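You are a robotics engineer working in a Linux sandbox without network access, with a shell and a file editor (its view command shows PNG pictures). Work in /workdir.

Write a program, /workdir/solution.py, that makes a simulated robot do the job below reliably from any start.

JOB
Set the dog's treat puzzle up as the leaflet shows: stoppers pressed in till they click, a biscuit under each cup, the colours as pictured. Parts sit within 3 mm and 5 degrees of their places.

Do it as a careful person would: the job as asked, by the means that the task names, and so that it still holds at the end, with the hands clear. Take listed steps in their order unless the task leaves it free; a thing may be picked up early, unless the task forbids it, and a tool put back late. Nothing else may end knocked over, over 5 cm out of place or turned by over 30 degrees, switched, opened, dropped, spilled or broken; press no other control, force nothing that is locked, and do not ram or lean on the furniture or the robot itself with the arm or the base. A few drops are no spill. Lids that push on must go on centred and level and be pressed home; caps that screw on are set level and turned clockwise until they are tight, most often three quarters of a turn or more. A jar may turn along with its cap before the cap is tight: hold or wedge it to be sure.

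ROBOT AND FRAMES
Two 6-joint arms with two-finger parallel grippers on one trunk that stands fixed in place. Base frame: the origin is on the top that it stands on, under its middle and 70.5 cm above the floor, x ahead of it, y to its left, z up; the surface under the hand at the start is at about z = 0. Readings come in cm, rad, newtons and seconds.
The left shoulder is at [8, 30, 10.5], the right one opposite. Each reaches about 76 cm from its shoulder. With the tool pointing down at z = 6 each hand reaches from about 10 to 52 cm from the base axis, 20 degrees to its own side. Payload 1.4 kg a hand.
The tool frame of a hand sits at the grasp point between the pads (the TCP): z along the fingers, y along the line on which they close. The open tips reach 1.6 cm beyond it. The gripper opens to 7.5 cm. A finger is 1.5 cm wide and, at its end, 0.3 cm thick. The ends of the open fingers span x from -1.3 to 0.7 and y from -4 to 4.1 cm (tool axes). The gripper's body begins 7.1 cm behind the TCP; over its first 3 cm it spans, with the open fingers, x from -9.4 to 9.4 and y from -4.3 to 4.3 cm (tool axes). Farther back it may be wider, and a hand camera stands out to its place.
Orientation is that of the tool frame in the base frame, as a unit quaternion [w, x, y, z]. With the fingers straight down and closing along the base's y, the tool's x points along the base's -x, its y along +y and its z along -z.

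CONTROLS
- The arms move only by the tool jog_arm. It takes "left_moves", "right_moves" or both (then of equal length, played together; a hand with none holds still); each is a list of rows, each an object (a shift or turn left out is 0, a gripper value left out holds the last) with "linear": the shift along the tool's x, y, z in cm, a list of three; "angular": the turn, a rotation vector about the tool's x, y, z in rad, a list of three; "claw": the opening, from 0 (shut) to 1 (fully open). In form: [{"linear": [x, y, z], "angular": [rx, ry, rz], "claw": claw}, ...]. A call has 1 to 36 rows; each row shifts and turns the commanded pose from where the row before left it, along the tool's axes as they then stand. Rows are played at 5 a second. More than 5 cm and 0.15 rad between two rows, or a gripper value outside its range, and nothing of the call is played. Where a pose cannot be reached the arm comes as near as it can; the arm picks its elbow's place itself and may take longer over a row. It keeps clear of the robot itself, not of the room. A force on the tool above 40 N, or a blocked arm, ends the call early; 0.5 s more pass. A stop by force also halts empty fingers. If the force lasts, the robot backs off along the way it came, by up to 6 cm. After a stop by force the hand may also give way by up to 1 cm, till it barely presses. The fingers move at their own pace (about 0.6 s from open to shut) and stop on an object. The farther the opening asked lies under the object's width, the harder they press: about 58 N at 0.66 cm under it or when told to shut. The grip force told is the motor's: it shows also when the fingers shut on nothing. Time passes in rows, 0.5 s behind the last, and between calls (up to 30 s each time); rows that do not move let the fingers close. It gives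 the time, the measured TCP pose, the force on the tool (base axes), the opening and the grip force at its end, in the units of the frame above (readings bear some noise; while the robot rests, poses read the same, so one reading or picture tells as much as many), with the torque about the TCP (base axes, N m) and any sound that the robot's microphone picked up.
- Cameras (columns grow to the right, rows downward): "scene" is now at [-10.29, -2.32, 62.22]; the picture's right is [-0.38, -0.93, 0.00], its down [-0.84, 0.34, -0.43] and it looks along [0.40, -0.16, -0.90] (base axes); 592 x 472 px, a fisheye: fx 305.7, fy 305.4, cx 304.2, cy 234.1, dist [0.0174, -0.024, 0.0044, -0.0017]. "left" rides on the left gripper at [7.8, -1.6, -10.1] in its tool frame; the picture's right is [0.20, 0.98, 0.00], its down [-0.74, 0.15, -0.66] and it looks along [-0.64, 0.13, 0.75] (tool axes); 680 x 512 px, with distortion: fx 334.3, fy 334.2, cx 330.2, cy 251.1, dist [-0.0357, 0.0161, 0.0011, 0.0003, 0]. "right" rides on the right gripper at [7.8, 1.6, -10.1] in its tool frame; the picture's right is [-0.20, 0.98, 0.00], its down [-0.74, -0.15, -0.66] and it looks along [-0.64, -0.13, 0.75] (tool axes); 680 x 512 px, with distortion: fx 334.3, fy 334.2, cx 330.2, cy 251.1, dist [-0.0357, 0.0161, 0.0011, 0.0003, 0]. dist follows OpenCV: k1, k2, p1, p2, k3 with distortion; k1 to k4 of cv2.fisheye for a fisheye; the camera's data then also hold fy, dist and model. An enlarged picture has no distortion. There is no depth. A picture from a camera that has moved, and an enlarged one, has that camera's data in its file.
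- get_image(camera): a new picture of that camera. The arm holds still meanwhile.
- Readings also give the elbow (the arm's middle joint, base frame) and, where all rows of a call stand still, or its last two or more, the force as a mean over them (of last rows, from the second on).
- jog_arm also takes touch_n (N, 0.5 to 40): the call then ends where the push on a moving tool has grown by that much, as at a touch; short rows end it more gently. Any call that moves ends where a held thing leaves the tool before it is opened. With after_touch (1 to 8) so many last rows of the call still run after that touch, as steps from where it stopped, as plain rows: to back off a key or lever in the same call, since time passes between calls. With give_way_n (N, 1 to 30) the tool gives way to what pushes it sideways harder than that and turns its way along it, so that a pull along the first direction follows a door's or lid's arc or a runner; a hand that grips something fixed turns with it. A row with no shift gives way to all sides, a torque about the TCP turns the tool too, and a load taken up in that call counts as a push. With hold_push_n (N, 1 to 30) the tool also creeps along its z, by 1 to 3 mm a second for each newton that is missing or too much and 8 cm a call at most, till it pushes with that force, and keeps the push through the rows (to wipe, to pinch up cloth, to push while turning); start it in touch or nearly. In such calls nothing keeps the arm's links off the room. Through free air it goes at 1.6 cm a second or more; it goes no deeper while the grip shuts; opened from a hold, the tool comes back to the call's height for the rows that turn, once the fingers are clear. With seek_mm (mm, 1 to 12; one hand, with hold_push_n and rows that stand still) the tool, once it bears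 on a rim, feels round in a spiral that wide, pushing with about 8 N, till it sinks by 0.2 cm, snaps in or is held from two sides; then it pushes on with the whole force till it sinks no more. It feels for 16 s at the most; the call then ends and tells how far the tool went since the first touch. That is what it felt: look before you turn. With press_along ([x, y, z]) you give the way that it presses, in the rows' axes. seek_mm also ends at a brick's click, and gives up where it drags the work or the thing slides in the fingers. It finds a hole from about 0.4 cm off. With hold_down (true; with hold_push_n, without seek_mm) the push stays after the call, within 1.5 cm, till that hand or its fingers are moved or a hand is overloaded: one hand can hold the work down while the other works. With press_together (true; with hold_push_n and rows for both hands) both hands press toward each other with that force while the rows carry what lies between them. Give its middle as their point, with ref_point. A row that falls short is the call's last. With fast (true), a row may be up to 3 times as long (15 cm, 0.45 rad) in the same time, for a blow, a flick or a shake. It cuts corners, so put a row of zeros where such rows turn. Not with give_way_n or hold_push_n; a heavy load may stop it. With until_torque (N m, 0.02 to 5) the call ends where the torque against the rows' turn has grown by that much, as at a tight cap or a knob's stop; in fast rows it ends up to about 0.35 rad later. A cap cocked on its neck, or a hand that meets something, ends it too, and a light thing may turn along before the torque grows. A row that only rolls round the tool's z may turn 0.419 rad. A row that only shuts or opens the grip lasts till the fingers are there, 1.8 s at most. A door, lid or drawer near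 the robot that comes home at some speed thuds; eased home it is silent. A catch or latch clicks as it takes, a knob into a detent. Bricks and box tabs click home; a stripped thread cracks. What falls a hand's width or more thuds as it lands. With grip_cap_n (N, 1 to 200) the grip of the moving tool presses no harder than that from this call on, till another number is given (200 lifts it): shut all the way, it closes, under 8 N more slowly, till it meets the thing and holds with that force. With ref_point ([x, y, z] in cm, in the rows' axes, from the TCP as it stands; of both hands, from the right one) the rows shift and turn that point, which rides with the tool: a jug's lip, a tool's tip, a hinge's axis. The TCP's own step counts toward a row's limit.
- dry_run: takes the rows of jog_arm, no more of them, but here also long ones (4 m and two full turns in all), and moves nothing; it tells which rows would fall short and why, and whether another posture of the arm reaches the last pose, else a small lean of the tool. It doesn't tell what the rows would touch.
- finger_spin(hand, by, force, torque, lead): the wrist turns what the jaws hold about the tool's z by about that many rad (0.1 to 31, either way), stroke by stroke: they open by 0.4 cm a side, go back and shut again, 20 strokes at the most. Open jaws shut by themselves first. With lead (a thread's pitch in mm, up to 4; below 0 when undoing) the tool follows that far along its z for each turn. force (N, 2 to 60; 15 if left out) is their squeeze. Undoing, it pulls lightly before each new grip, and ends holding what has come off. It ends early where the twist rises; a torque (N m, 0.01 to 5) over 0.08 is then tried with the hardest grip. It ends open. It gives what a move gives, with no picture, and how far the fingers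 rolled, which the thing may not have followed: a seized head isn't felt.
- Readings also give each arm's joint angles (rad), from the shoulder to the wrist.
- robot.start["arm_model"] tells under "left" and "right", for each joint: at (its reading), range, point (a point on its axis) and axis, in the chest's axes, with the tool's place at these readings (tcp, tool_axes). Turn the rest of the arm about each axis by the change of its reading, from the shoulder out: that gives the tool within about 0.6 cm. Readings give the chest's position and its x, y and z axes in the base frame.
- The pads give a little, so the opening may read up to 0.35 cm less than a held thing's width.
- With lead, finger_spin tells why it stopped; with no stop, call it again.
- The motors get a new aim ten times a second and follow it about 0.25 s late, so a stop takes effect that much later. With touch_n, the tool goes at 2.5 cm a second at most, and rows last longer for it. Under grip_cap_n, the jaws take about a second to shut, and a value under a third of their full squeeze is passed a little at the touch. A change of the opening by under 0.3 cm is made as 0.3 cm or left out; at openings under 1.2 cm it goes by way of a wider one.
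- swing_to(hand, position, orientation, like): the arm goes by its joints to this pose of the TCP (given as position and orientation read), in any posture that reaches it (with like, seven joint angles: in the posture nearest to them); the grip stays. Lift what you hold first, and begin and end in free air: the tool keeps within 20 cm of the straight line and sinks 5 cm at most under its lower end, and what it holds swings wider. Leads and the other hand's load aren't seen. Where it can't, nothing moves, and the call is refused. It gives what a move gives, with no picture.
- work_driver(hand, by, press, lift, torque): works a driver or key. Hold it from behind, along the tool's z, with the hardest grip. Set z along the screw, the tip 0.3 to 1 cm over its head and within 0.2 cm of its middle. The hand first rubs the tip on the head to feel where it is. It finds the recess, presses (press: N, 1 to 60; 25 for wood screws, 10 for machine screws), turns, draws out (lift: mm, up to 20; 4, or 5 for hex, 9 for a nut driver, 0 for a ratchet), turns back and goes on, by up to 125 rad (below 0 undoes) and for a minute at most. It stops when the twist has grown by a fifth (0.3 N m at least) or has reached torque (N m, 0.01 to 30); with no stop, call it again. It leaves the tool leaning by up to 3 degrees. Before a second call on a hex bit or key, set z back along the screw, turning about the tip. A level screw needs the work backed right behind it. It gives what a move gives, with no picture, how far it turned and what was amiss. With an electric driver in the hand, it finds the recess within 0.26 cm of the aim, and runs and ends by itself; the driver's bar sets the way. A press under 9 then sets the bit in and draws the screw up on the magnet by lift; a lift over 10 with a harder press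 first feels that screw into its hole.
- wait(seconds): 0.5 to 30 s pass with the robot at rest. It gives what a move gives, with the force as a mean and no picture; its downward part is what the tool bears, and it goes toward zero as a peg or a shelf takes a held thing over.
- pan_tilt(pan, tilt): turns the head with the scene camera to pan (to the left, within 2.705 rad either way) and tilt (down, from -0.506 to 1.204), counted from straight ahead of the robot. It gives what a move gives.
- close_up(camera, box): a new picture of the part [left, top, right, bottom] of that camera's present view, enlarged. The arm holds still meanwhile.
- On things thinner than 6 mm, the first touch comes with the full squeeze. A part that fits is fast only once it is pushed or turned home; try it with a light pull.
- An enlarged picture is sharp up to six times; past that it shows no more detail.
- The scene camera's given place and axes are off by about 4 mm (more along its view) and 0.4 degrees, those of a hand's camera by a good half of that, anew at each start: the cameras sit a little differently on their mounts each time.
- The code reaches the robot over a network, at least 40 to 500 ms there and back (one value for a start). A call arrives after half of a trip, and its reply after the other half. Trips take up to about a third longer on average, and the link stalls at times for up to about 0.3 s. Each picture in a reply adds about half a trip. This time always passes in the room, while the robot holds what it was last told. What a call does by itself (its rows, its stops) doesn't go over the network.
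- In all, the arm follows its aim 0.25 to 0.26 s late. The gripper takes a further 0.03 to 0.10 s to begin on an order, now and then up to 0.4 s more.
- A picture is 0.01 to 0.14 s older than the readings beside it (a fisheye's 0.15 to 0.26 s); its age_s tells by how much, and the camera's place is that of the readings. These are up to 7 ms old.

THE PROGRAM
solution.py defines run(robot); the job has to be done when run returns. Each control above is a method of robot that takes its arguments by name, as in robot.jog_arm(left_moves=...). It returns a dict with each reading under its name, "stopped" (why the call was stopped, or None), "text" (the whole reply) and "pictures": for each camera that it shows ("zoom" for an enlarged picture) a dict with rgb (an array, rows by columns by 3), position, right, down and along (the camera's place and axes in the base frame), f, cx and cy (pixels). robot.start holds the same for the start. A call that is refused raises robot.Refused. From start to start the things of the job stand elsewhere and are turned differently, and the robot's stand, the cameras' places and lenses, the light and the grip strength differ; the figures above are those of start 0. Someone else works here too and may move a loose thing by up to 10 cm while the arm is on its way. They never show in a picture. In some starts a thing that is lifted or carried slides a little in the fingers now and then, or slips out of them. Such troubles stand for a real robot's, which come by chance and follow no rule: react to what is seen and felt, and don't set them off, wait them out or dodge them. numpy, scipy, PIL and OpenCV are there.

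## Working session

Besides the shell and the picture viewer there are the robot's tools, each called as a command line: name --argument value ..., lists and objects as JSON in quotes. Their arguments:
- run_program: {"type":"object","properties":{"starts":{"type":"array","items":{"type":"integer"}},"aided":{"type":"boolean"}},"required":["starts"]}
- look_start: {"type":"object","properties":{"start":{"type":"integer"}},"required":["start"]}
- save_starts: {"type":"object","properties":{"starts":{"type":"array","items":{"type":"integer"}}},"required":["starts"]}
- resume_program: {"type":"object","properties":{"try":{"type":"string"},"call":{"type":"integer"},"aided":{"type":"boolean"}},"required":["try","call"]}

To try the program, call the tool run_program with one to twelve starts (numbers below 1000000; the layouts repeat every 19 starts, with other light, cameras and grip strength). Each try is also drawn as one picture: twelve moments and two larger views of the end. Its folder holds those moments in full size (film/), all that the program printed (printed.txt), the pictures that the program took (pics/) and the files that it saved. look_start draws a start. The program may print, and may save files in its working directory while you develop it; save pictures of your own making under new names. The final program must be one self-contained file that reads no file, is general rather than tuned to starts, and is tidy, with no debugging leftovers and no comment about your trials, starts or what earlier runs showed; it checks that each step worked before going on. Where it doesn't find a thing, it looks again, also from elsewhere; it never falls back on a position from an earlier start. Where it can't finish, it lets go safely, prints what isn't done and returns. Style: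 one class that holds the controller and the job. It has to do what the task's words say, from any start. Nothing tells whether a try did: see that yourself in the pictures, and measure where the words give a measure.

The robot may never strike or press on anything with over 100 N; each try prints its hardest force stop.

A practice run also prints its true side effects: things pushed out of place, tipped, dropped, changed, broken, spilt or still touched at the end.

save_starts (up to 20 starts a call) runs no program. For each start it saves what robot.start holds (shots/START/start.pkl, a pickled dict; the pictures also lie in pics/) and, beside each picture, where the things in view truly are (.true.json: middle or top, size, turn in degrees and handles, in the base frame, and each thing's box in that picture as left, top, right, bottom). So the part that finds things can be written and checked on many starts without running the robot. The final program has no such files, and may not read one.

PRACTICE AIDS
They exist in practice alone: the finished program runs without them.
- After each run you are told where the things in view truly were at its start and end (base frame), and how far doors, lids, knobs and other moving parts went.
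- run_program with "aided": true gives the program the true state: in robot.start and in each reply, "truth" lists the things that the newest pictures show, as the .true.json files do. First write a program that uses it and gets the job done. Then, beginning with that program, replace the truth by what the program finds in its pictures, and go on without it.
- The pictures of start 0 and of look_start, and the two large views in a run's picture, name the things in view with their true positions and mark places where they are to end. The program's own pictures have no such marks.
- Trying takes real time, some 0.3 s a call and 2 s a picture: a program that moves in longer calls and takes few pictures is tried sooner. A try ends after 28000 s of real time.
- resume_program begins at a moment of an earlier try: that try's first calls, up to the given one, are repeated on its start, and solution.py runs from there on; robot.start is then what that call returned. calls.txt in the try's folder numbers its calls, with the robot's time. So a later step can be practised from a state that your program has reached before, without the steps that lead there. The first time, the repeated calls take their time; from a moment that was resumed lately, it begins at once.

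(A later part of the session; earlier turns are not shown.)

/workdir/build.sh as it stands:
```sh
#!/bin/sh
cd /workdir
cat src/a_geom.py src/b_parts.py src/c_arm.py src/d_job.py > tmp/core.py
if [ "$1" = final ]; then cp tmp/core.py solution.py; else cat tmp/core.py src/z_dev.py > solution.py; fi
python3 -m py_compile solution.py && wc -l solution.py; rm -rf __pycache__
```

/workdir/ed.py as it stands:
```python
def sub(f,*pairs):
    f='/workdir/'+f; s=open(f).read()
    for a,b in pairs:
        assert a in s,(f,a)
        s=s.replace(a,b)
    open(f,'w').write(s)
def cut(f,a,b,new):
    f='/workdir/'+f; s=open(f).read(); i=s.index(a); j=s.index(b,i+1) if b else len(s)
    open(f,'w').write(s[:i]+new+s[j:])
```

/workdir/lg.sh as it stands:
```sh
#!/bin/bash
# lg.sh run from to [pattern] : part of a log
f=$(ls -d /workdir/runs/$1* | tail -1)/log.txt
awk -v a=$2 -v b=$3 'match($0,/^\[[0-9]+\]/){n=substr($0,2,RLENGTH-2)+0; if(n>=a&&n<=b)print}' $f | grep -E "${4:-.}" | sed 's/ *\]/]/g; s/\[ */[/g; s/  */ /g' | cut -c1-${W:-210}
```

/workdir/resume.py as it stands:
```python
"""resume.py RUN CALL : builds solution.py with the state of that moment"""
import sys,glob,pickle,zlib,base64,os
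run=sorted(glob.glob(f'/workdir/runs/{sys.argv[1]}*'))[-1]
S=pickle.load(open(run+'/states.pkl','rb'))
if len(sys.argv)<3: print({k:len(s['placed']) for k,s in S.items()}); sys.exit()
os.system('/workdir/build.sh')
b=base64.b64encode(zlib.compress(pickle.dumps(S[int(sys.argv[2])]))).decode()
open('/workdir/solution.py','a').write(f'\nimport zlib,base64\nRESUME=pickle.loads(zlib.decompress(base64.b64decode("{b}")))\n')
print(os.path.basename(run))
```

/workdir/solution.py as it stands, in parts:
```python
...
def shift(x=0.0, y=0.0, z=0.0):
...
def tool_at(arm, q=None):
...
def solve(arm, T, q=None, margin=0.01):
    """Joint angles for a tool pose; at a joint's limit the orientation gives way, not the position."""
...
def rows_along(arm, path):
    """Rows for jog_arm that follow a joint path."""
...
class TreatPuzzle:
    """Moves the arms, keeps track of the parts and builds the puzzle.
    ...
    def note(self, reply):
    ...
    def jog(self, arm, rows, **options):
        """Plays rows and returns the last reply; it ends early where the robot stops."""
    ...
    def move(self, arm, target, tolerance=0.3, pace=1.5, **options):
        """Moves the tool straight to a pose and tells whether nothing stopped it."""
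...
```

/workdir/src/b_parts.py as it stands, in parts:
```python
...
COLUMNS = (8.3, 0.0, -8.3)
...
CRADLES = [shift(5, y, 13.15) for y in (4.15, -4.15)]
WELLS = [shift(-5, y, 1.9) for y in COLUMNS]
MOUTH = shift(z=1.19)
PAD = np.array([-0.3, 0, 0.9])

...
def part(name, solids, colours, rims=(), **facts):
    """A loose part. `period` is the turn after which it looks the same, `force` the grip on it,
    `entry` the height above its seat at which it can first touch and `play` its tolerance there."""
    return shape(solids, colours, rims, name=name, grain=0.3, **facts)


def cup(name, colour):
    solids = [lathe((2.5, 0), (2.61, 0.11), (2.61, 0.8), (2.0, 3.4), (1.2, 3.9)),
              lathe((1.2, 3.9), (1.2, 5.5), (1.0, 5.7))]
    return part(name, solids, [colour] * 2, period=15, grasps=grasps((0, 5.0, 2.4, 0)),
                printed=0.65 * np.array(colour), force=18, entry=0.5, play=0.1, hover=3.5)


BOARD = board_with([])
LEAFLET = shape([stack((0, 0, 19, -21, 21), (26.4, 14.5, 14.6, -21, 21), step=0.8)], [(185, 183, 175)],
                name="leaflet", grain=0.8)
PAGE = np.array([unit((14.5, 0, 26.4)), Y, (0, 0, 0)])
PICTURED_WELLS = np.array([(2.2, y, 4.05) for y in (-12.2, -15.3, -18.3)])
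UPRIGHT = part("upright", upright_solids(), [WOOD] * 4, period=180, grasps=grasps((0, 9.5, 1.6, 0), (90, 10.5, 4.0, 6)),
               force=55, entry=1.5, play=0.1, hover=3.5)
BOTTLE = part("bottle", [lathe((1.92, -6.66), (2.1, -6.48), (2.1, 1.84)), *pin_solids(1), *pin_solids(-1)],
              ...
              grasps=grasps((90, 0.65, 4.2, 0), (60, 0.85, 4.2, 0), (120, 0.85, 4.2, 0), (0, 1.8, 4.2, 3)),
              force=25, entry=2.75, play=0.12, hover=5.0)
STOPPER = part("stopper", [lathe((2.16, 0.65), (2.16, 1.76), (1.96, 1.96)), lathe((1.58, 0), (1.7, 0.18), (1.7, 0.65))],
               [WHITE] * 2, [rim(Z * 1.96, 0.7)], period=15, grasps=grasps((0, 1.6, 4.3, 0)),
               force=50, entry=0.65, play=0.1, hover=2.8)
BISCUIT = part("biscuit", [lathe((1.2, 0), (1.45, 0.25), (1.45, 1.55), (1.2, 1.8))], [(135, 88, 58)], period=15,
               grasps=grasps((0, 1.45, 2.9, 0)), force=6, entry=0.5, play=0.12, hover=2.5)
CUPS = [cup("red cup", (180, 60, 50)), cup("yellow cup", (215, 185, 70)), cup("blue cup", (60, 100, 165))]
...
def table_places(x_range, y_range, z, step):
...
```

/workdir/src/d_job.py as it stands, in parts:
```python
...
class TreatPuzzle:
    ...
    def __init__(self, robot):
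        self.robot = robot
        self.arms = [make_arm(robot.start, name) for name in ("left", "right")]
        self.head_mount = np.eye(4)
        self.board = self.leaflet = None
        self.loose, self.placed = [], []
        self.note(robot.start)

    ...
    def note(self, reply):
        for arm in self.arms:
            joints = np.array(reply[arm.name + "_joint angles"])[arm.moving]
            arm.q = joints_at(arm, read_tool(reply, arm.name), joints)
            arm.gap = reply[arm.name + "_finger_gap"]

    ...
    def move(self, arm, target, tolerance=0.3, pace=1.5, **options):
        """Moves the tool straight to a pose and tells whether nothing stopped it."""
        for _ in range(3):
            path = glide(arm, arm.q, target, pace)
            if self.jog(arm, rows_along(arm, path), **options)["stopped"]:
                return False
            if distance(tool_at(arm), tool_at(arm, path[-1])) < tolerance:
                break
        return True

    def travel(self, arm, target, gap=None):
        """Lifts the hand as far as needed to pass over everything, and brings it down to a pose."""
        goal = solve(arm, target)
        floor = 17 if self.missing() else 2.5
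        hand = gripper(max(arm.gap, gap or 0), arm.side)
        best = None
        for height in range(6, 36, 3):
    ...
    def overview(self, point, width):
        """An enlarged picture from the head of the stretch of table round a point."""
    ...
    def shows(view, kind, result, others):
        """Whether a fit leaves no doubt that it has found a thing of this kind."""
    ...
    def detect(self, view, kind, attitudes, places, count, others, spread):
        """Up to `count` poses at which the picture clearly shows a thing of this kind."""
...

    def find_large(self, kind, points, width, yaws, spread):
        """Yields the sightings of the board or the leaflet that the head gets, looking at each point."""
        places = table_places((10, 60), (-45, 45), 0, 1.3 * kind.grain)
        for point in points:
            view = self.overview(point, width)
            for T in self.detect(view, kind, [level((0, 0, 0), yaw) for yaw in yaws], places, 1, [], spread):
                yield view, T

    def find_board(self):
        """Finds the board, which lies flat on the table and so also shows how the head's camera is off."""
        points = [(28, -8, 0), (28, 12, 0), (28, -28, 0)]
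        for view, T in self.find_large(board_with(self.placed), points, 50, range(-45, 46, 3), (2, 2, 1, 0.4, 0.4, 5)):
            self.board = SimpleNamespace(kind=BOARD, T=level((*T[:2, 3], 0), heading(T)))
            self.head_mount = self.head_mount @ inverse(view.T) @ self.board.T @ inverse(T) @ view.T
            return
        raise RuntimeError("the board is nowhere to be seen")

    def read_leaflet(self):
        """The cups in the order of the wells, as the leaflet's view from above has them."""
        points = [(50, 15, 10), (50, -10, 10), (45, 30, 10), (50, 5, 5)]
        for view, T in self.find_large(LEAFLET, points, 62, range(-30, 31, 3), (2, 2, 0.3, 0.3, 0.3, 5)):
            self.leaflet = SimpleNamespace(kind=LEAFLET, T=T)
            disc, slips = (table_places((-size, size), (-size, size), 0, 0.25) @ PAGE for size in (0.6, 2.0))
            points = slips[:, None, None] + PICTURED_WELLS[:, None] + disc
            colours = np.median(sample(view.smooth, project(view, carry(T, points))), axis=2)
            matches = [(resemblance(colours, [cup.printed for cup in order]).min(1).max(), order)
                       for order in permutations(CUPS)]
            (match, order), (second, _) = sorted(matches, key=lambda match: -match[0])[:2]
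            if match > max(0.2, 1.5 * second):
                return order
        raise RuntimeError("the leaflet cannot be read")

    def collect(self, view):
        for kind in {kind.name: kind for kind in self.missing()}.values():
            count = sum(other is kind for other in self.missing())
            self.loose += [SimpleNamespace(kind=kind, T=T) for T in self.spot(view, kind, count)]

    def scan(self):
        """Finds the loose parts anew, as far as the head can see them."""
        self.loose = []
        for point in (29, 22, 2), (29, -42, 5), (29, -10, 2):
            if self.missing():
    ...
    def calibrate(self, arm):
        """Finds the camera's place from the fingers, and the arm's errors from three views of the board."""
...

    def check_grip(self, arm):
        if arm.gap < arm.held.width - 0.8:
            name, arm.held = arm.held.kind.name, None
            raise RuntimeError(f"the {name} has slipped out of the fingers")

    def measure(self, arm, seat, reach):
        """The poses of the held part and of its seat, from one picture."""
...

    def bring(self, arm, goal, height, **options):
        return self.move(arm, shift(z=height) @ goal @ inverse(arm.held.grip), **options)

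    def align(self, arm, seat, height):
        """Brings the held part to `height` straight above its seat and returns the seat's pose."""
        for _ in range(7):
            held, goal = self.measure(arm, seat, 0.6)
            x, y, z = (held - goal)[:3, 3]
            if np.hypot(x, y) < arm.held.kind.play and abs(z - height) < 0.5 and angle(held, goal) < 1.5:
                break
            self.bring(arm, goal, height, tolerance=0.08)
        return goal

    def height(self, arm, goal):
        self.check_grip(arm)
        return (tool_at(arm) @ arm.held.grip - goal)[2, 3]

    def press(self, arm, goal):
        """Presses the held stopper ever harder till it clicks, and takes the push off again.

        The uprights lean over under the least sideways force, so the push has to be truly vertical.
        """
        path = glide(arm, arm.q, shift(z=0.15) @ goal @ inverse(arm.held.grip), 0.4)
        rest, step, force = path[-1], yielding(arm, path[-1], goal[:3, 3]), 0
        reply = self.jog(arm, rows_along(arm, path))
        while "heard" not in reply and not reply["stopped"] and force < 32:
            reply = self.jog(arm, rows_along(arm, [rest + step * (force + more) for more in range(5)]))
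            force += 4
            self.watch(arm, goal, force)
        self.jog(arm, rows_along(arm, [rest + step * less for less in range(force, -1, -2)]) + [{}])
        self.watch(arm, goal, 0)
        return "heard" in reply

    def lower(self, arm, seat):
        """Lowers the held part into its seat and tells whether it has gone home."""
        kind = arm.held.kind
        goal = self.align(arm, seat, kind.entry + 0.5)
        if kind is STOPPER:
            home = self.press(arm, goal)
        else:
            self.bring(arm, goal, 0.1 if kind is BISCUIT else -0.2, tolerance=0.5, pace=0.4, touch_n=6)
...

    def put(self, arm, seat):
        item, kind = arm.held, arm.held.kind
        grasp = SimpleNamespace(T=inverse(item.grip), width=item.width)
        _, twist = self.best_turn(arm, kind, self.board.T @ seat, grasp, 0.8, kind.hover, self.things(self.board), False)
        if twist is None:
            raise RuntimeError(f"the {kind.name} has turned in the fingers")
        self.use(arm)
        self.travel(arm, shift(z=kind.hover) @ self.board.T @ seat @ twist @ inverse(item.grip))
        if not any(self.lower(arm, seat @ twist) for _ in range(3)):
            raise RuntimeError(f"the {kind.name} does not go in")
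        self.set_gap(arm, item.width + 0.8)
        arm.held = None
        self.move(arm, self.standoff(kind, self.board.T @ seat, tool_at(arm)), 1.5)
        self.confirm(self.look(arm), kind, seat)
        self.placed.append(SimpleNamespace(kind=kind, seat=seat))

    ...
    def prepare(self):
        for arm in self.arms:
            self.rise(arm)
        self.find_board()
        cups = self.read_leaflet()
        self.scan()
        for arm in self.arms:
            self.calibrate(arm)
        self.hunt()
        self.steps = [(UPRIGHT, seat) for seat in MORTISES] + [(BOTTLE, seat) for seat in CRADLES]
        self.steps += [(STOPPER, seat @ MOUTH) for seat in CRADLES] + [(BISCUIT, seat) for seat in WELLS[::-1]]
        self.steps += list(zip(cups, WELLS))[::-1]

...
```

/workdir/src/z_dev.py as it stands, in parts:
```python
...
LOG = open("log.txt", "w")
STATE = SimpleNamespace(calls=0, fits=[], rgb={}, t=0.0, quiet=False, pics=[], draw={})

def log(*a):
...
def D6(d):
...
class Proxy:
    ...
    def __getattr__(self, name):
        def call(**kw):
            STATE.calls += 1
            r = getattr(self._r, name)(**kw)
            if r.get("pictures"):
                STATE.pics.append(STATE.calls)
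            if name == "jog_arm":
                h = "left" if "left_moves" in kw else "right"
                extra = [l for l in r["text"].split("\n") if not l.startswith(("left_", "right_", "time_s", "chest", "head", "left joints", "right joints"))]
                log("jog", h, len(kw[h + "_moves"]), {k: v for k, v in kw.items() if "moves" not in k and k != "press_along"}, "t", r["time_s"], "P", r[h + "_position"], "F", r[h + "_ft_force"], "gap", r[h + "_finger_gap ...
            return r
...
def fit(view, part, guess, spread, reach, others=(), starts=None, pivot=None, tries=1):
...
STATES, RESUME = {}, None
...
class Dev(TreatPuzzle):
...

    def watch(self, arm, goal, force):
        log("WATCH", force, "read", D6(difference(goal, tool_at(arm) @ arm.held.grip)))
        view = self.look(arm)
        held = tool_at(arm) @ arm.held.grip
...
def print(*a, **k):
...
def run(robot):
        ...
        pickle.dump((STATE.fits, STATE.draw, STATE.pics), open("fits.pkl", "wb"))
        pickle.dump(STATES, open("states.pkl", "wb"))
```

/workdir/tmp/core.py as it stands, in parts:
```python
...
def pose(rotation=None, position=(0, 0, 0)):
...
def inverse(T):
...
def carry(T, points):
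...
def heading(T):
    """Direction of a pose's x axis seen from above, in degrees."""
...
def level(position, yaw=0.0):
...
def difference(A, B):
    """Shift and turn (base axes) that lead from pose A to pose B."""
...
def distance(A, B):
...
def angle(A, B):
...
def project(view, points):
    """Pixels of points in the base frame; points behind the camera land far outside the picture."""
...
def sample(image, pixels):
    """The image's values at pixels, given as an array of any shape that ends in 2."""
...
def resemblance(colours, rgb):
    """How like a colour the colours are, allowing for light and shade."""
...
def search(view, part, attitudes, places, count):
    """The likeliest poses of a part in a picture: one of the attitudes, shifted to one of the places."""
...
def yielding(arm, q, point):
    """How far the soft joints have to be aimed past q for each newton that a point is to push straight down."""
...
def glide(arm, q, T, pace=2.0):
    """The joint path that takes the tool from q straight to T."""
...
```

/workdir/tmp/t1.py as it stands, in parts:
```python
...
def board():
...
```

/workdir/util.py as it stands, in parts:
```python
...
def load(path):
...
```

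```bash
cd /workdir && python3 resume.py 019 && python3 resume.py 019 212; tail -3 runs/019_start1/calls.txt; head -3 runs/019_start1/calls.txt
```

```text
{139: 5, 177: 6, 212: 7}
1408 solution.py
019_start1
231 465.3 s close_up
232 494.4 s pan_tilt
233 494.5 s close_up
1 2.1 s jog_arm
2 4.1 s jog_arm
3 9.8 s jog_arm
```

resume_program --try "019_start1" --call 212

```text
start 1: the program ran to its end; ended at 682 s after 188 calls; force stops 0; side effects: none; picture: runs/020_start1/film.png
truly, at the start (base frame, cm): puzzle board middle [28.3, -8.1, 1.2], turned -94.0 degrees; puzzle upright middle [36.3, -34.8, 7.6], turned -88.0 degrees; puzzle upright middle [36.4, -42.4, 7.6], turned -89.0 degrees; puzzle upright middle [36.6, -49.9, 7.6], turned -89.0 degrees; treat bottle middle [26.3, -36.3, 4.7], turned -89.0 degrees; dog biscuit middle [26.2, 35.1, 1.3], turned -91.0 degrees; hiding cup middle [37.5, 26.0, 3.3], turned -91.0 degrees; dog biscuit middle [26.1, 28.9, 1.3], turned -91.0 degrees; hiding cup middle [37.4, 17.7, 3.3], turned -91.0 degrees; dog biscuit middle [26.0, 22.7, 1.3], turned -91.0 degrees; hiding cup middle [37.7, 34.3, 3.3], turned -91.0 degrees; bottle stopper middle [24.2, 15.1, 1.4], turned -91.0 degrees; bottle stopper middle [31.4, 12.5, 1.4], turned -91.0 degrees; treat tray middle [31.5, 23.5, 0.6], turned -91.0 degrees; treat puzzle leaflet middle [54.0, 18.0, 13.3], turned -90.0 degrees; upright tray middle [31.2, -42.5, 1.0], turned -89.0 degrees
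truly, at the end (base frame, cm): puzzle board middle [28.3, -8.1, 1.2], turned -94.0 degrees; puzzle upright middle [33.8, -0.1, 8.0], turned -94.0 degrees; puzzle upright middle [33.2, -8.4, 8.0], turned -93.0 degrees; puzzle upright middle [32.7, -16.7, 8.0], turned -93.0 degrees; treat bottle middle [33.6, -4.2, 10.8], turned 86.0 degrees; treat bottle middle [33.0, -12.5, 10.8], turned 87.0 degrees; hiding cup middle [23.8, 0.5, 4.7], turned -170.0 degrees; hiding cup middle [23.3, -7.7, 4.7], turned -154.0 degrees; hiding cup middle [22.7, -16.1, 4.7], turned -170.0 degrees; bottle stopper middle [33.0, -12.5, 15.3], turned -79.0 degrees; bottle stopper middle [33.6, -4.2, 15.3], turned -78.0 degrees; coffee mill drawer middle [26.8, -72.0, 3.2], slid to 0.0 (shut 0.0, open 7.5); coffee mill middle [29.0, -72.0, 8.3], turned -90.0 degrees; upright tray middle [31.2, -42.5, 1.0], turned -89.0 degrees; coffee mill crank middle [29.0, -78.7, 19.8], turned to 0.0 degrees (shut 0.0, open 360.0); coffee pad middle [40.0, -62.5, 1.8], turned 0.0 degrees
truly, parts that move: coffee mill drawer slides from 0 (shut) to 75 (open) mm: 0 at the start, 0 to 0 on the way, 0 at the end; coffee mill crank turns from 0 (shut) to 360 (open) degrees: 0 at the start, 0 to 0 on the way, 0 at the end
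calls 400 real 360 s, cpu 33 s
```

View /workdir/runs/020_start1/film.png

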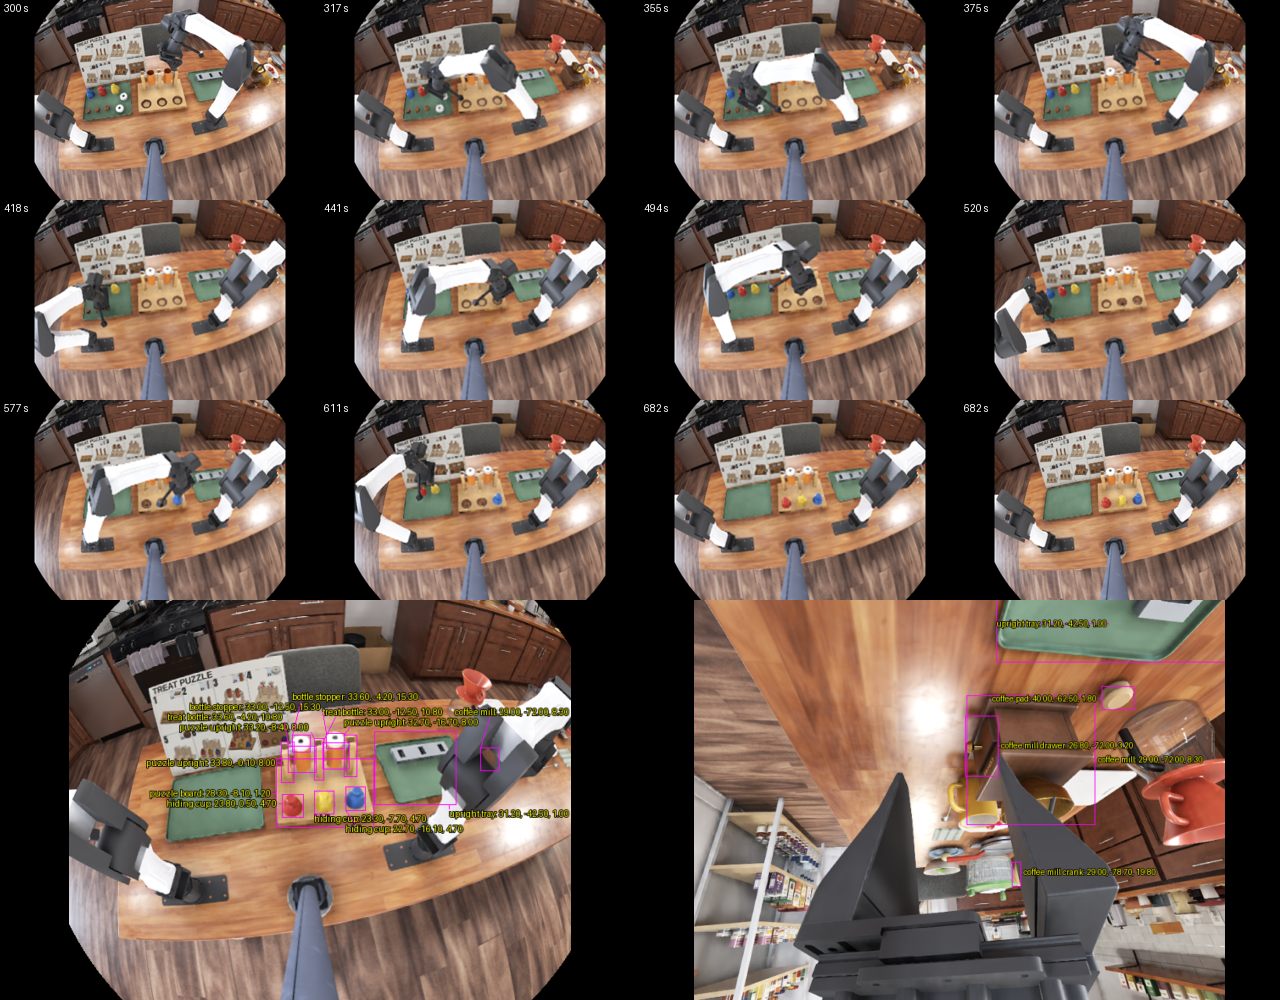

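```bash
cd /workdir && ./lg.sh 020 212 400 'STEP|PLAN|MEASURE|CONFIRM|PRINT|stopped|KEY|WATCH|touch_n.: 6|cap_n'
```

```text
[212] STEP biscuit [-5. -8.3 1.9]
[212] PLAN biscuit [26.22 23.65 0.27] left yaw 0 lean 22 0.2s
[221] jog left 3 {'grip_cap_n': 6} t 418.5 P [25.53, 23.14, 1.91] F [-0.7, -0.5, 0.5] gap 2.83 7.5
[226] MEASURE biscuit off [0.41 0.11 2.34 0.17 -0.66 0.65] grip [-0.08 0.04 -0.03 -0.35 -0.28 0.04]
[229] MEASURE biscuit off [0.17 0.19 1.06 0.73 0.07 0.01] grip [-0.04 0.02 -0.04 -0.1 0.33 0.]
[233] MEASURE biscuit off [-0.17 0.01 0.78 -0.1 -0.01 -0.13] grip [-0.05 0.03 -0.03 -0.22 0.11 0.02]
[237] MEASURE biscuit off [-0.05 -0.12 1.27 0.21 -0.16 -0.12] grip [-0.04 0.03 -0.04 -0.23 0.39 0.03]
[241] MEASURE biscuit off [0.09 0.11 0.89 0.31 0.21 -0.02] grip [-0.03 0.02 -0.05 -0.05 0.35 -0.01]
[245] MEASURE biscuit off [0.08 0.1 1.12 -0.27 0.12 0.27] grip [-0.05 0.03 -0.03 -0.06 0.13 -0.01]
[249] MEASURE biscuit off [0.15 -0.03 1.04 0.25 -0.43 0.04] grip [-0.05 0.03 -0.03 -0.11 0.15 -0.]
[253] jog left 2 {'touch_n': 6} t 454.2 P [23.22, -15.02, 4.11] F [0.5, 0.4, 0.2] gap 2.83 8.4
[256] MEASURE biscuit off [-0.04 -0.08 1.67 0.26 -0.03 -0.32] grip [-0.04 0.03 -0.03 -0.2 0.41 0.02]
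[260] MEASURE biscuit off [-0.11 0.02 0.85 -0.31 -0.05 -0.13] grip [-0.05 0.03 -0.03 -0.13 0.02 0.]
[261] jog left 2 {'touch_n': 6} t 461.2 P [23.32, -14.86, 4.39] F [-0.9, 0.7, -0.5] gap 2.83 8.4
[262] jog left 2 {'touch_n': 6} t 462.3 P [23.41, -14.87, 3.87] F [0.3, 0.4, 0.7] gap 2.83 8.2
[265] CONFIRM biscuit [-0.08 -0.05 -0.38 0.77 0.39 -0.]
[265] STEP biscuit [-5. 0. 1.9]
[265] PLAN biscuit [26.25 29.86 0.29] left yaw 15 lean 22 0.7s
[273] jog left 3 {'grip_cap_n': 6} t 483.8 P [25.52, 29.0, 2.05] F [0.4, 0.0, 1.0] gap 2.86 6.5
[278] MEASURE biscuit off [0.58 0.12 2.96 -0.19 -0.79 0.77] grip [-0.06 0.03 0.01 -0.07 0.05 -0.01]
[282] MEASURE biscuit off [-0. 0.12 0.87 0.49 -0.02 -0.12] grip [-0.05 0.03 0. -0.26 0.21 0.03]
[283] jog left 2 {'touch_n': 6} t 500.4 P [23.98, -6.72, 3.98] F [0.9, -0.1, 0.5] gap 2.86 6.9
[286] CONFIRM biscuit [0.06 0.02 -0.38 0.55 -0.03 -0.]
[286] STEP biscuit [-5. 8.3 1.9]
[286] PLAN biscuit [26.3 36.06 0.34] left yaw 30 lean 22 0.8s
[295] jog left 3 {'grip_cap_n': 6} t 523.8 P [25.58, 34.77, 2.01] F [0.6, 0.4, 0.5] gap 2.86 6.6
[299] MEASURE biscuit off [0.44 0.33 3.01 0.11 -0.24 0.29] grip [-0.09 0.03 0.08 -0.12 0.13 0.]
[303] MEASURE biscuit off [-0.03 0.08 0.89 0.27 -0.15 -0.23] grip [-0.06 0.02 0.05 -0.09 0.32 0.]
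[304] jog left 2 {'touch_n': 6} t 538.4 P [24.32, 1.58, 3.93] F [-0.9, 1.1, -0.1] gap 2.86 5.8
[307] CONFIRM biscuit [-0.04 0.02 -0.36 0.55 0.38 -0.]
[307] STEP blue cup [-5. -8.3 1.9]
[307] PLAN blue cup [37.58 35.14 0.59] left yaw 15 lean 22 0.1s
[314] jog left 3 {'grip_cap_n': 18} t 555.7 P [37.03, 34.02, 5.59] F [-0.6, 0.1, 1.1] gap 2.33 15.7
[319] MEASURE blue cup off [0.24 0.48 2.78 1.15 -0.32 -0.02] grip [-0.07 0.04 0.01 -0.45 0.24 0.09]
[323] MEASURE blue cup off [0.09 0.12 0.99 -0.05 0.03 0.19] grip [-0.06 0.02 0. -0.34 0.28 0.07]
[327] MEASURE blue cup off [-0.15 0.06 0.91 0.37 0.16 -0.17] grip [-0.07 0.03 0. -0.42 0.24 0.09]
[331] MEASURE blue cup off [-0.1 -0.02 1.02 0.26 -0.03 -0.24] grip [-0.07 0.04 0.01 -0.49 0.26 0.11]
[334] MEASURE blue cup off [-0.05 0.06 0.97 -0.11 0.11 -0.01] grip [-0.07 0.03 0. -0.4 0.24 0.09]
[335] jog left 3 {'touch_n': 6} t 583.0 P [23.37, -14.76, 7.58] F [0.7, -1.0, 0.3] gap 2.3 16.5
[337] MEASURE blue cup off [0.05 0.05 1.23 -0.15 -0.04 0.08] grip [-0.08 0.04 0.02 -0.46 0.21 0.1]
[338] jog left 4 {'touch_n': 6} t 586.3 P [23.36, -14.89, 7.77] F [0.0, -0.1, 2.6] gap 2.3 16.2
[339] jog left 2 {'touch_n': 6} t 587.3 P [23.21, -14.88, 7.71] F [0.5, -1.0, 3.6] gap 2.3 16.1
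[340] jog left 2 {'touch_n': 6} t 588.4 P [23.25, -14.87, 7.64] F [-0.8, 3.1, 4.2] gap 2.3 16.5
[344] MEASURE blue cup off [0.04 0.08 1.56 -0.29 -0.23 -0.32] grip [-0.14 0.02 0.05 -0.24 -0.51 0.05]
[348] MEASURE blue cup off [0.1 -0.12 0.99 -0.24 -0.15 0.01] grip [-0.14 0.02 0.04 -0.24 -0.54 0.05]
[352] MEASURE blue cup off [-0.08 0.05 0.69 0.17 -0.01 -0.16] grip [-0.14 0.02 0.03 -0.24 -0.64 0.05]
[353] jog left 3 {'touch_n': 6} t 600.6 P [23.04, -14.91, 7.29] F [1.2, -0.8, 0.8] gap 2.3 15.9
[356] CONFIRM blue cup [-0.07 -0.01 -0.07 0.31 0.19 -0.]
[356] STEP yellow cup [-5. 0. 1.9]
[356] PLAN yellow cup [37.42 18.53 0.64] left yaw -15 lean 22 0.2s
[364] jog left 3 {'grip_cap_n': 18} t 619.8 P [36.96, 18.18, 5.62] F [0.5, 0.0, 0.2] gap 2.33 14.5
[368] MEASURE yellow cup off [0.29 0.12 3.55 2.68 0.22 0.44] grip [0.02 -0.01 0.03 0.04 0.47 0.]
[372] MEASURE yellow cup off [-0.11 0.04 1.21 -0.71 -0.23 -0.11] grip [0.02 -0.01 -0.01 -0.14 0.14 0.05]
[375] MEASURE yellow cup off [0.02 -0.02 0.93 0.69 0.4 -0.2] grip [0.02 -0.01 0.06 0.09 0.84 -0.02]
[376] jog left 3 {'touch_n': 6} t 637.7 P [23.95, -6.48, 7.17] F [-0.5, -0.7, 1.6] gap 2.3 14.4
[379] CONFIRM yellow cup [-0. 0.05 -0.04 0.02 0.12 -0.]
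[379] STEP red cup [-5. 8.3 1.9]
[379] PLAN red cup [37.52 26.84 0.58] left yaw -0 lean 22 0.3s
[386] jog left 3 {'grip_cap_n': 18} t 655.0 P [37.0, 26.04, 5.59] F [-0.3, -0.7, -0.1] gap 2.33 14.2
[390] MEASURE red cup off [0.43 0.33 3.97 -0.27 -0.67 0.47] grip [-0.07 -0.01 0.05 0.06 0.14 -0.01]
[394] MEASURE red cup off [-0.06 -0.02 0.83 0.47 0.06 -0.27] grip [-0.06 0. 0.07 -0.02 0.43 0.]
[395] jog left 3 {'touch_n': 6} t 668.6 P [24.27, 1.69, 7.08] F [-0.3, -1.6, 2.6] gap 2.33 14.3
[398] CONFIRM red cup [-0.15 0.09 -0.01 0.74 0.25 -0.]
[400] PRINT calls 400 real 360 s, cpu 33 s
```

```bash
cd /workdir && cat > tmp/e4.py <<'EOF'
import sys; sys.path.insert(0,'/workdir')
from ed import *
sub('src/z_dev.py',('''            if r.get("pictures"):''','''            STATE.replies.append((STATE.calls, name, kw, {k: v for k, v in r.items() if k not in ("pictures", "text")}))
            if r.get("pictures"):'''),
('pics=[], draw={})','pics=[], draw={}, replies=[])'),
('''        pickle.dump(STATES,''','''        pickle.dump(STATE.replies, open("replies.pkl", "wb"))
        pickle.dump(STATES,'''))
EOF
python3 tmp/e4.py; ./lg.sh 020 223 262 'jog'
./build.sh final && cat >> solution.py <<'EOF'

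import pickle
def run(robot):
    robot0=pickle.loads(__import__('base64').b64decode(START))
    class R: 
        start=robot0
        def __getattr__(s,n): return getattr(robot,n)
    job=TreatPuzzle(R()); job.note(robot.start)
    arm=job.arms[0]
    rng=np.random.default_rng(0)
    out=[]
    job.move(arm,shift(z=2)@tool_at(arm))
    q0=arm.q.copy(); cmd=q0.copy(); T0=tool_at(arm)
    for mode in range(4):
        for i in range(14):
            new=solve(arm,shift(*rng.normal(size=3)*0.2)@T0,q0)
            if mode==0: path=[cmd,new]
            if mode==1: path=[cmd,new,new,new]
            d=np.array([.006,.006,.008,.02,.02,.02])
            if mode==2: path=[cmd,new+d,new+d,new-d*.6,new-d*.6,new+d*.3,new]
            if mode==3: up=solve(arm,shift(z=1.2)@tool_at(arm,new),new)+[.01,0,0,0,.02,.02]; path=[cmd,up,up,(up+new)/2,new]
            r=job.jog(arm,rows_along(arm,path)); cmd=new
            out.append((mode,new,arm.q.copy(),tool_at(arm,new),tool_at(arm),r['left_ft_force'],r['time_s']))
    pickle.dump(out,open('out.pkl','wb'))
EOF
python3 - <<'EOF'
import pickle,base64,numpy as np
S=pickle.load(open('/workdir/shots/1/start.pkl','rb'))
S['pictures']={k:{**p,'rgb':np.zeros((4,4,3),np.uint8)} for k,p in S['pictures'].items()}
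open('/workdir/solution.py','a').write('\nSTART="%s"\n'%base64.b64encode(pickle.dumps(S)).decode())
EOF
```

```text
[224] jog left 36 {} t 428.4 P [23.62, -14.76, 16.52] F [0.8, -1.3, 0.5] gap 2.83 8.3
[225] jog left 5 {} t 430.1 P [23.77, -14.67, 6.02] F [1.6, -0.8, -0.2] gap 2.83 8.4
[227] jog left 1 {} t 431.7 P [23.35, -14.71, 4.91] F [1.1, -0.5, -0.2] gap 2.83 8.5
[228] jog left 1 {} t 432.6 P [23.33, -14.69, 4.7] F [-0.8, 2.2, -0.5] gap 2.83 8.1
[230] jog left 1 {} t 434.2 P [23.23, -14.87, 4.52] F [0.7, -0.7, -0.1] gap 2.83 8.0
[231] jog left 1 {} t 435.2 P [23.1, -14.92, 4.44] F [0.3, -2.0, 0.5] gap 2.83 8.1
[232] jog left 1 {} t 436.0 P [23.09, -14.83, 4.44] F [0.7, -0.6, 0.5] gap 2.83 8.1
[234] jog left 1 {} t 437.7 P [23.13, -14.7, 4.51] F [-0.6, -0.1, -0.4] gap 2.83 7.9
[235] jog left 1 {} t 438.6 P [23.26, -14.97, 5.08] F [-1.8, 3.1, -0.6] gap 2.83 7.5
[236] jog left 1 {} t 439.5 P [23.4, -14.94, 4.97] F [0.1, -1.7, 1.8] gap 2.83 7.8
[238] jog left 1 {} t 441.1 P [23.35, -14.8, 4.52] F [1.2, -2.4, -0.3] gap 2.83 7.9
[239] jog left 1 {} t 442.0 P [23.49, -14.66, 4.28] F [0.3, -1.3, 0.7] gap 2.83 8.1
[240] jog left 1 {} t 442.9 P [23.48, -14.69, 4.52] F [-1.5, 1.8, -0.8] gap 2.83 8.3
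[242] jog left 1 {} t 444.6 P [23.45, -14.81, 4.6] F [0.7, -0.6, 0.1] gap 2.83 8.0
[243] jog left 1 {} t 445.4 P [23.32, -14.8, 4.72] F [0.9, -2.2, -0.1] gap 2.83 7.9
[244] jog left 1 {} t 446.3 P [23.38, -14.72, 4.78] F [-1.3, 1.2, -0.4] gap 2.83 8.4
[246] jog left 1 {} t 448.0 P [23.34, -14.82, 4.82] F [0.5, 0.2, -0.2] gap 2.83 8.1
[247] jog left 1 {} t 448.9 P [23.44, -14.83, 4.7] F [-1.3, 2.8, -0.8] gap 2.83 7.7
[248] jog left 1 {} t 449.7 P [23.33, -14.9, 4.72] F [0.1, -0.2, -0.7] gap 2.83 7.8
[250] jog left 1 {} t 451.5 P [23.31, -14.81, 4.53] F [0.9, -2.4, 0.0] gap 2.83 8.6
[251] jog left 1 {} t 452.3 P [23.19, -14.71, 4.34] F [1.5, -2.0, -0.5] gap 2.83 7.9
[252] jog left 1 {} t 453.2 P [23.2, -14.74, 4.52] F [0.3, 0.7, -0.8] gap 2.83 8.2
[253] jog left 2 {'touch_n': 6} t 454.2 P [23.22, -15.02, 4.11] F [0.5, 0.4, 0.2] gap 2.83 8.4
[254] jog left 1 {} t 455.1 P [23.16, -14.65, 4.76] F [-0.2, -0.7, -1.2] gap 2.83 7.6
[255] jog left 1 {} t 455.9 P [23.2, -14.92, 5.33] F [-1.2, 0.7, -0.2] gap 2.83 8.1
[257] jog left 1 {} t 457.6 P [23.12, -14.94, 4.7] F [0.9, 0.8, 0.0] gap 2.83 8.2
[258] jog left 1 {} t 458.5 P [23.26, -14.78, 4.52] F [1.0, -0.6, 0.3] gap 2.83 8.4
[259] jog left 1 {} t 459.4 P [23.31, -14.76, 4.52] F [0.9, -1.2, -0.9] gap 2.83 8.2
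[261] jog left 2 {'touch_n': 6} t 461.2 P [23.32, -14.86, 4.39] F [-0.9, 0.7, -0.5] gap 2.83 8.4
[262] jog left 2 {'touch_n': 6} t 462.3 P [23.41, -14.87, 3.87] F [0.3, 0.4, 0.7] gap 2.83 8.2
1257 solution.py
```

resume_program --try "020_start1" --call 225

```text
start 1: the program ran to its end; ended at 508 s after 57 calls; force stops 0; side effects: tp biscuit2 is still touched; picture: runs/021_start1/film.png
truly, at the start (base frame, cm): puzzle board middle [28.3, -8.1, 1.2], turned -94.0 degrees; puzzle upright middle [36.3, -34.8, 7.6], turned -88.0 degrees; puzzle upright middle [36.4, -42.4, 7.6], turned -89.0 degrees; puzzle upright middle [36.6, -49.9, 7.6], turned -89.0 degrees; treat bottle middle [26.3, -36.3, 4.7], turned -89.0 degrees; dog biscuit middle [26.2, 35.1, 1.3], turned -91.0 degrees; hiding cup middle [37.5, 26.0, 3.3], turned -91.0 degrees; dog biscuit middle [26.1, 28.9, 1.3], turned -91.0 degrees; hiding cup middle [37.4, 17.7, 3.3], turned -91.0 degrees; dog biscuit middle [26.0, 22.7, 1.3], turned -91.0 degrees; hiding cup middle [37.7, 34.3, 3.3], turned -91.0 degrees; bottle stopper middle [24.2, 15.1, 1.4], turned -91.0 degrees; bottle stopper middle [31.4, 12.5, 1.4], turned -91.0 degrees; treat tray middle [31.5, 23.5, 0.6], turned -91.0 degrees; treat puzzle leaflet middle [54.0, 18.0, 13.3], turned -90.0 degrees; upright tray middle [31.2, -42.5, 1.0], turned -89.0 degrees
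truly, at the end (base frame, cm): puzzle board middle [28.3, -8.1, 1.2], turned -94.0 degrees; puzzle upright middle [33.8, -0.1, 8.0], turned -94.0 degrees; puzzle upright middle [33.2, -8.4, 8.0], turned -93.0 degrees; treat bottle middle [33.6, -4.2, 10.8], turned 86.0 degrees; treat bottle middle [33.0, -12.5, 10.8], turned 87.0 degrees; dog biscuit middle [26.2, 35.1, 1.3], turned -91.0 degrees; hiding cup middle [37.7, 34.3, 3.3], turned -91.0 degrees; upright tray middle [31.2, -42.5, 1.0], turned -89.0 degrees; coffee mill drawer middle [26.8, -72.0, 3.2], slid to 0.0 (shut 0.0, open 7.5); coffee mill middle [29.0, -72.0, 8.3], turned -90.0 degrees; coffee mill crank middle [29.0, -78.7, 19.8], turned to 0.0 degrees (shut 0.0, open 360.0); coffee pad middle [40.0, -62.5, 1.8], turned 0.0 degrees; coffee pad middle [40.0, -62.5, 0.6], turned 0.0 degrees; treat tray middle [31.5, 23.5, 0.6], turned -91.0 degrees; coffee dripper middle [50.7, -67.8, 15.9], turned 170.0 degrees; mug middle [24.4, -88.1, 4.6], turned 150.0 degrees
truly, parts that move: coffee mill drawer slides from 0 (shut) to 75 (open) mm: 0 at the start, 0 to 0 on the way, 0 at the end; coffee mill crank turns from 0 (shut) to 360 (open) degrees: 0 at the start, 0 to 0 on the way, 0 at the end
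```

```bash
cd /workdir && python3 - <<'EOF'
import sys; sys.path.insert(0,'/workdir')
from refit import *
out=pickle.load(open('runs/021_start1/out.pkl','rb'))
for mode in range(4):
    o=[x for x in out if x[0]==mode]
    E=np.array([x[4][:3,3]-x[3][:3,3] for x in o]); Q=np.array([x[2]-x[1] for x in o])*1000
    print(mode,'pos err mean',E.mean(0),'std',E.std(0),'q mean',Q.mean(0).round(1),'std',Q.std(0).round(1),'dt',np.diff([x[6] for x in o]).mean())
    if mode<2:
        prev=None
        for x in o:
            if prev is not None: print('    dcmd',((x[1]-prev[1])*1000).round(0),'dq',((x[2]-prev[2])*1000).round(0),'err',((x[2]-x[1])*1000).round(0))
            prev=x
EOF
```

```text
0 pos err mean [-0.15 -0.1   0.32] std [0.09 0.08 0.21] q mean [ 3.8 -4.4 -4.5  3.1 -0.3 -2.2] std [2.5 4.6 5.7 3.6 1.7 2.6] dt 0.8538461538461556
    dcmd [ 1.  4. -4.  0.  0.  1.] dq [ 1. -2. -1. -4.  2.  3.] err [ 3. -7.  2. -1.  2.  0.]
    dcmd [ -7. -10.  25. -15.  -2.  -7.] dq [-4. -1. 10. -5. -2. -7.] err [  7.   2. -13.   9.   2.   1.]
    dcmd [ 13.   5. -14.   9.   4.  12.] dq [ 5. -1.  1. -1. -0.  5.] err [-1. -4.  2. -1. -2. -7.]
    dcmd [  4.  -8.  24. -16.   1.   3.] dq [ 6. -2. 13. -8. -0.  4.] err [ 1.  2. -8.  7. -4. -6.]
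    dcmd [ -6.   9. -23.  14.  -2.  -6.] dq [ -3.   2. -12.   9.   0.  -0.] err [ 3. -5.  2.  2. -1. -1.]
    dcmd [ -7. -10.  16.  -5.  -2.  -7.] dq [-4. -4.  8. -4.  0. -5.] err [ 7.  1. -5.  3.  1.  1.]
    dcmd [ -1.  20. -38.  17.  -0.  -1.] dq [ -1.   4. -30.  13.  -0.  -2.] err [  7. -15.   3.  -2.   2.  -0.]
    dcmd [  1. -10.  25. -15.   0.   1.] dq [-0. -2.  6. -5. -0. -0.] err [  6.  -7. -16.   9.   1.  -1.]
    dcmd [ 8. -1. -5.  6.  3.  8.] dq [ 4. -2. 10. -4. -1.  4.] err [ 2. -8. -1. -1. -2. -5.]
    dcmd [-0. -3.  8. -5. -0. -0.] dq [-0. -0.  0. -0. -0. -0.] err [ 2. -5. -8.  3. -2. -5.]
    dcmd [-7.  2. -8.  6. -2. -6.] dq [-3.  2. -4.  5.  0. -2.] err [ 6. -5. -5.  2.  0.  0.]
    dcmd [ 5. -1. -1.  2.  2.  5.] dq [ 2.  2. -5.  8.  0. -1.] err [ 3. -2. -8.  7. -1. -6.]
    dcmd [ -7.  20. -39.  20.  -2.  -6.] dq [ -4.  12. -37.  16.  -1.  -3.] err [  6. -10.  -6.   4.   0.  -2.]
1 pos err mean [-0.15 -0.12  0.3 ] std [0.13 0.08 0.2 ] q mean [  4.3   0.6 -12.7   9.6   0.3  -3.7] std [2.9 6.5 5.1 3.  1.3 2.6] dt 1.2692307692307692
    dcmd [  6. -12.   7.   5.   2.   5.] dq [  2. -12.   5.   1.   1.   0.] err [  5.   7. -17.   9.   1.  -4.]
    dcmd [-8.  9. -2. -6. -3. -8.] dq [-5.  1.  1. -2. -2. -4.] err [  8.  -2. -14.  13.   2.  -1.]
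    dcmd [14.  1. -4.  2.  5. 13.] dq [ 7. -1.  0.  1.  3.  8.] err [  2.  -3. -10.  12.   0.  -6.]
    dcmd [-0. -4.  9. -5. -0. -0.] dq [-0. -1.  6. -7. -1. -0.] err [  2.  -0. -13.   9.  -1.  -6.]
    dcmd [ -5.  22. -29.   7.  -2.  -5.] dq [ -2.  14. -22.   3.  -1.  -2.] err [ 5. -8. -6.  5.  1. -2.]
    dcmd [  4.  -3. -14.  17.   1.   4.] dq [  2.   2. -17.  16.  -1.   0.] err [ 2. -3. -9.  5. -1. -6.]
    dcmd [ -2. -16.  42. -26.  -1.  -2.] dq [ -0.  -5.  31. -17.  -0.   1.] err [  4.   8. -20.  14.  -1.  -4.]
    dcmd [-10.  -1.  -6.   7.  -3.  -9.] dq [-5.  1. -2.  2. -0. -6.] err [  9.  10. -16.   9.   2.  -1.]
    dcmd [17. -3.  4. -2.  6. 16.] dq [ 8. -6.  4. -1.  2.  9.] err [ -1.   6. -17.  11.  -1.  -8.]
    dcmd [-12.  20. -42.  23.  -4. -11.] dq [ -5.   4. -31.  17.  -1.  -6.] err [ 6. -9. -6.  4.  2. -2.]
    dcmd [  9.  -9.  23. -14.   3.   9.] dq [ 5. -2.  9. -6.  1.  5.] err [  2.  -2. -19.  12.  -0.  -6.]
    dcmd [-10. -20.  39. -19.  -3.  -9.] dq [ -6. -11.  46. -22.  -2.  -4.] err [  6.   8. -13.   9.   1.  -1.]
    dcmd [  7.  19. -22.   2.   2.   6.] dq [  3.   2. -12.   2.  -0.   0.] err [ 3. -9. -3.  9. -2. -7.]
2 pos err mean [-0.21 -0.14  0.37] std [0.07 0.05 0.14] q mean [  5.5  -1.8 -11.    8.4  -0.   -4.1] std [1.2 3.1 4.4 4.4 1.7 1.4] dt 1.8692307692307701
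3 pos err mean [-0.29 -0.21  0.46] std [0.09 0.03 0.18] q mean [  8.4   0.5 -18.5  13.8   3.8   1.4] std [1.8 4.7 4.3 3.4 1.7 2.4] dt 1.492307692307695
```

```bash
cd /workdir && cat > tmp/e5.py <<'EOF'
import sys; sys.path.insert(0,'/workdir')
from ed import *
sub('src/b_parts.py',('''WELLS = [shift(-5, y, 1.9) for y in COLUMNS]
''','''WELLS = [shift(-5, y, 1.9) for y in COLUMNS]
HOLLOWS = [shift(-5, y, 1.52) for y in COLUMNS]
'''),
('force=55, entry=1.5, play=0.1, hover=3.5','force=55, push=8, entry=1.5, hover=3.5'),
('force=25, entry=2.75, play=0.12, hover=5.0','force=25, push=4, entry=2.75, hover=5.0'),
('force=50, entry=0.65, play=0.1, hover=2.8','force=50, push=32, entry=0.65, hover=2.8'),
('force=6, entry=0.5, play=0.12, hover=2.5','force=5, push=0, entry=0.4, hover=2.8'),
('force=18, entry=0.5, play=0.1, hover=3.5','force=18, push=4, entry=0.5, hover=3.5'),
('''`force` the grip on it,
    `entry` the height above its seat at which it can first touch and `play` its tolerance there."""''',
'''`force` the grip on it and `push` the
    most that it is pushed home with. It can first touch its seat from `entry` above; it is carried to `hover`."""'''))
cut('src/d_job.py','    def find_large(','    def collect(',
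'''    def find_board(self):
        """Finds the board, which lies flat on the table and so also shows how the head's camera is off."""
        attitudes = [level((0, 0, 0), yaw) for yaw in range(-45, 46, 3)]
        for point in (28, -8, 0), (28, 12, 0), (28, -28, 0):
            view = self.overview(point, 50)
            for guess in search(view, BOARD, attitudes, table_places((10, 50), (-40, 30), 0, 0.65), 5):
                others = [(item.kind, guess @ item.seat) for item in self.placed]
                result = fit(view, BOARD, guess, (2, 2, 1, 0.4, 0.4, 5), 1.25, others, tries=3)
                if self.shows(view, BOARD, result, others):
                    self.board = SimpleNamespace(kind=BOARD, T=level((*result.T[:2, 3], 0), heading(result.T)))
                    self.head_mount = self.head_mount @ inverse(view.T) @ self.board.T @ inverse(result.T) @ view.T
                    return
        raise RuntimeError("the board is nowhere to be seen")

    def read_leaflet(self):
        """The cups in the order of the wells, as the leaflet's view from above has them."""
        attitudes = [level((0, 0, 0), yaw) for yaw in range(-30, 31, 3)]
        places = table_places((25, 60), (-45, 45), 0, 1.0)
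        disc, slips = (table_places((-size, size), (-size, size), 0, 0.25) @ PAGE for size in (0.6, 2.0))
        pictured = slips[:, None, None] + PICTURED_WELLS[:, None] + disc
        for point in (50, 15, 10), (50, -10, 10), (45, 30, 10), (50, 5, 5):
            view = self.overview(point, 62)
            for T in self.detect(view, LEAFLET, attitudes, places, 1, [], (2, 2, 0.3, 0.3, 0.3, 5)):
                self.leaflet = SimpleNamespace(kind=LEAFLET, T=T)
                colours = np.median(sample(view.smooth, project(view, carry(T, pictured))), axis=2)
                matches = [(resemblance(colours, [cup.printed for cup in order]).min(1).max(), order)
                           for order in permutations(CUPS)]
                (match, order), (second, _) = sorted(matches, key=lambda match: -match[0])[:2]
                if match > max(0.2, 1.5 * second):
                    return order
        raise RuntimeError("the leaflet cannot be read")

''')
cut('src/d_job.py','    def bring(self','    def put(self',
'''    def bring(self, arm, goal, height, **options):
        """Moves the held part, in one go, to a height straight above a pose."""
        return self.move(arm, shift(z=height) @ goal @ inverse(arm.held.grip), np.inf, **options)

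    def offset(self, arm, goal):
        """How far the held part is beside a pose and above it."""
        self.check_grip(arm)
        x, y, z = (tool_at(arm) @ arm.held.grip - goal)[:3, 3]
        return np.hypot(x, y), z

    def align(self, arm, seat):
        """Brings the held part just above its seat and returns the seat's pose.

        Coming down in small steps keeps the joints' friction on one side, so that corrections take effect.
        """
        entry = arm.held.kind.entry
        for _ in range(5):
            held, goal = self.measure(arm, seat, 0.6)
            beside, above = self.offset(arm, goal)
            if beside < 0.4 and above < entry + 1.5 and angle(held, goal) < 2:
                break
            self.bring(arm, goal, entry + 1.0)
        for _ in range(8):
            beside, above = self.offset(arm, goal)
            if beside < 0.08 and above < entry + 0.55:
                break
            self.bring(arm, goal, max(above - 0.5, min(above, entry + 0.35), entry + 0.15))
        return goal

    def press(self, arm, goal):
        """Pushes the held part ever harder till it is home or clicks, and takes the push off again.

        The uprights lean over under the least sideways force, so the push has to be truly vertical.
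        """
        def is_home():
            return "heard" in reply if kind is STOPPER else self.offset(arm, goal)[1] < 0.15

        kind, force = arm.held.kind, 0
        path = glide(arm, arm.q, goal @ inverse(arm.held.grip), 0.4)
        rest, step = path[-1], yielding(arm, path[-1], goal[:3, 3])
        reply = self.jog(arm, rows_along(arm, path), **({} if kind is STOPPER else {"touch_n": 6}))
        while force < kind.push and not is_home() and not reply["stopped"]:
            reply = self.jog(arm, rows_along(arm, [rest + step * (force + more) for more in range(5)]))
            force += 4
        home = is_home() or kind is not STOPPER and self.offset(arm, goal)[1] < (0.5 if kind is BISCUIT else 0.27)
        if force:
            self.jog(arm, rows_along(arm, [rest + step * less for less in range(force, -1, -2)]))
        return home

    def lower(self, arm, seat):
        """Lowers the held part into its seat and tells whether it has gone home."""
        goal = self.align(arm, seat)
        if self.press(arm, goal):
            return True
        self.move(arm, shift(z=arm.held.kind.entry + 1.2 - self.offset(arm, goal)[1]) @ tool_at(arm), 0.5)
        return False

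''')
sub('src/d_job.py',('if not any(self.lower(arm, seat @ twist) for _ in range(3)):','if not any(self.lower(arm, seat @ twist) for _ in range(4)):'),
('[(BISCUIT, seat) for seat in WELLS[::-1]]','[(BISCUIT, seat) for seat in HOLLOWS[::-1]]'),
('        self.loose, self.placed = [], []\n','        self.loose, self.placed, self.steps = [], [], []\n'),
('''        for arm in self.arms:
            self.calibrate(arm)
''','''        for _ in range(3):
            try:
                before = self.board.T
                for arm in self.arms:
                    self.calibrate(arm)
            except RuntimeError as setback:
                print(f"Setback: {setback}")
                before = None
            self.find_board()
            if before is not None and distance(before, self.board.T) < 0.3 and angle(before, self.board.T) < 1:
                break
        else:
            raise RuntimeError("the arms could not be calibrated")
'''))
cut('src/z_dev.py','    def watch(','    def check_grip','')
sub('src/z_dev.py',('''    def check_grip(self, arm):
        log("  grip", arm.gap, "height", (tool_at(arm) @ arm.held.grip)[2, 3] - self.board.T[2, 3])
        super().check_grip(arm)
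''','''    def offset(self, arm, goal):
        o = super().offset(arm, goal)
        if o != getattr(STATE, "o", None):
            log("  OFFSET %.2f %.2f" % o, D6(difference(goal, tool_at(arm) @ arm.held.grip)))
        STATE.o = o
        return o
'''))
EOF
python3 tmp/e5.py && ./build.sh
```

```text
1428 solution.py
```

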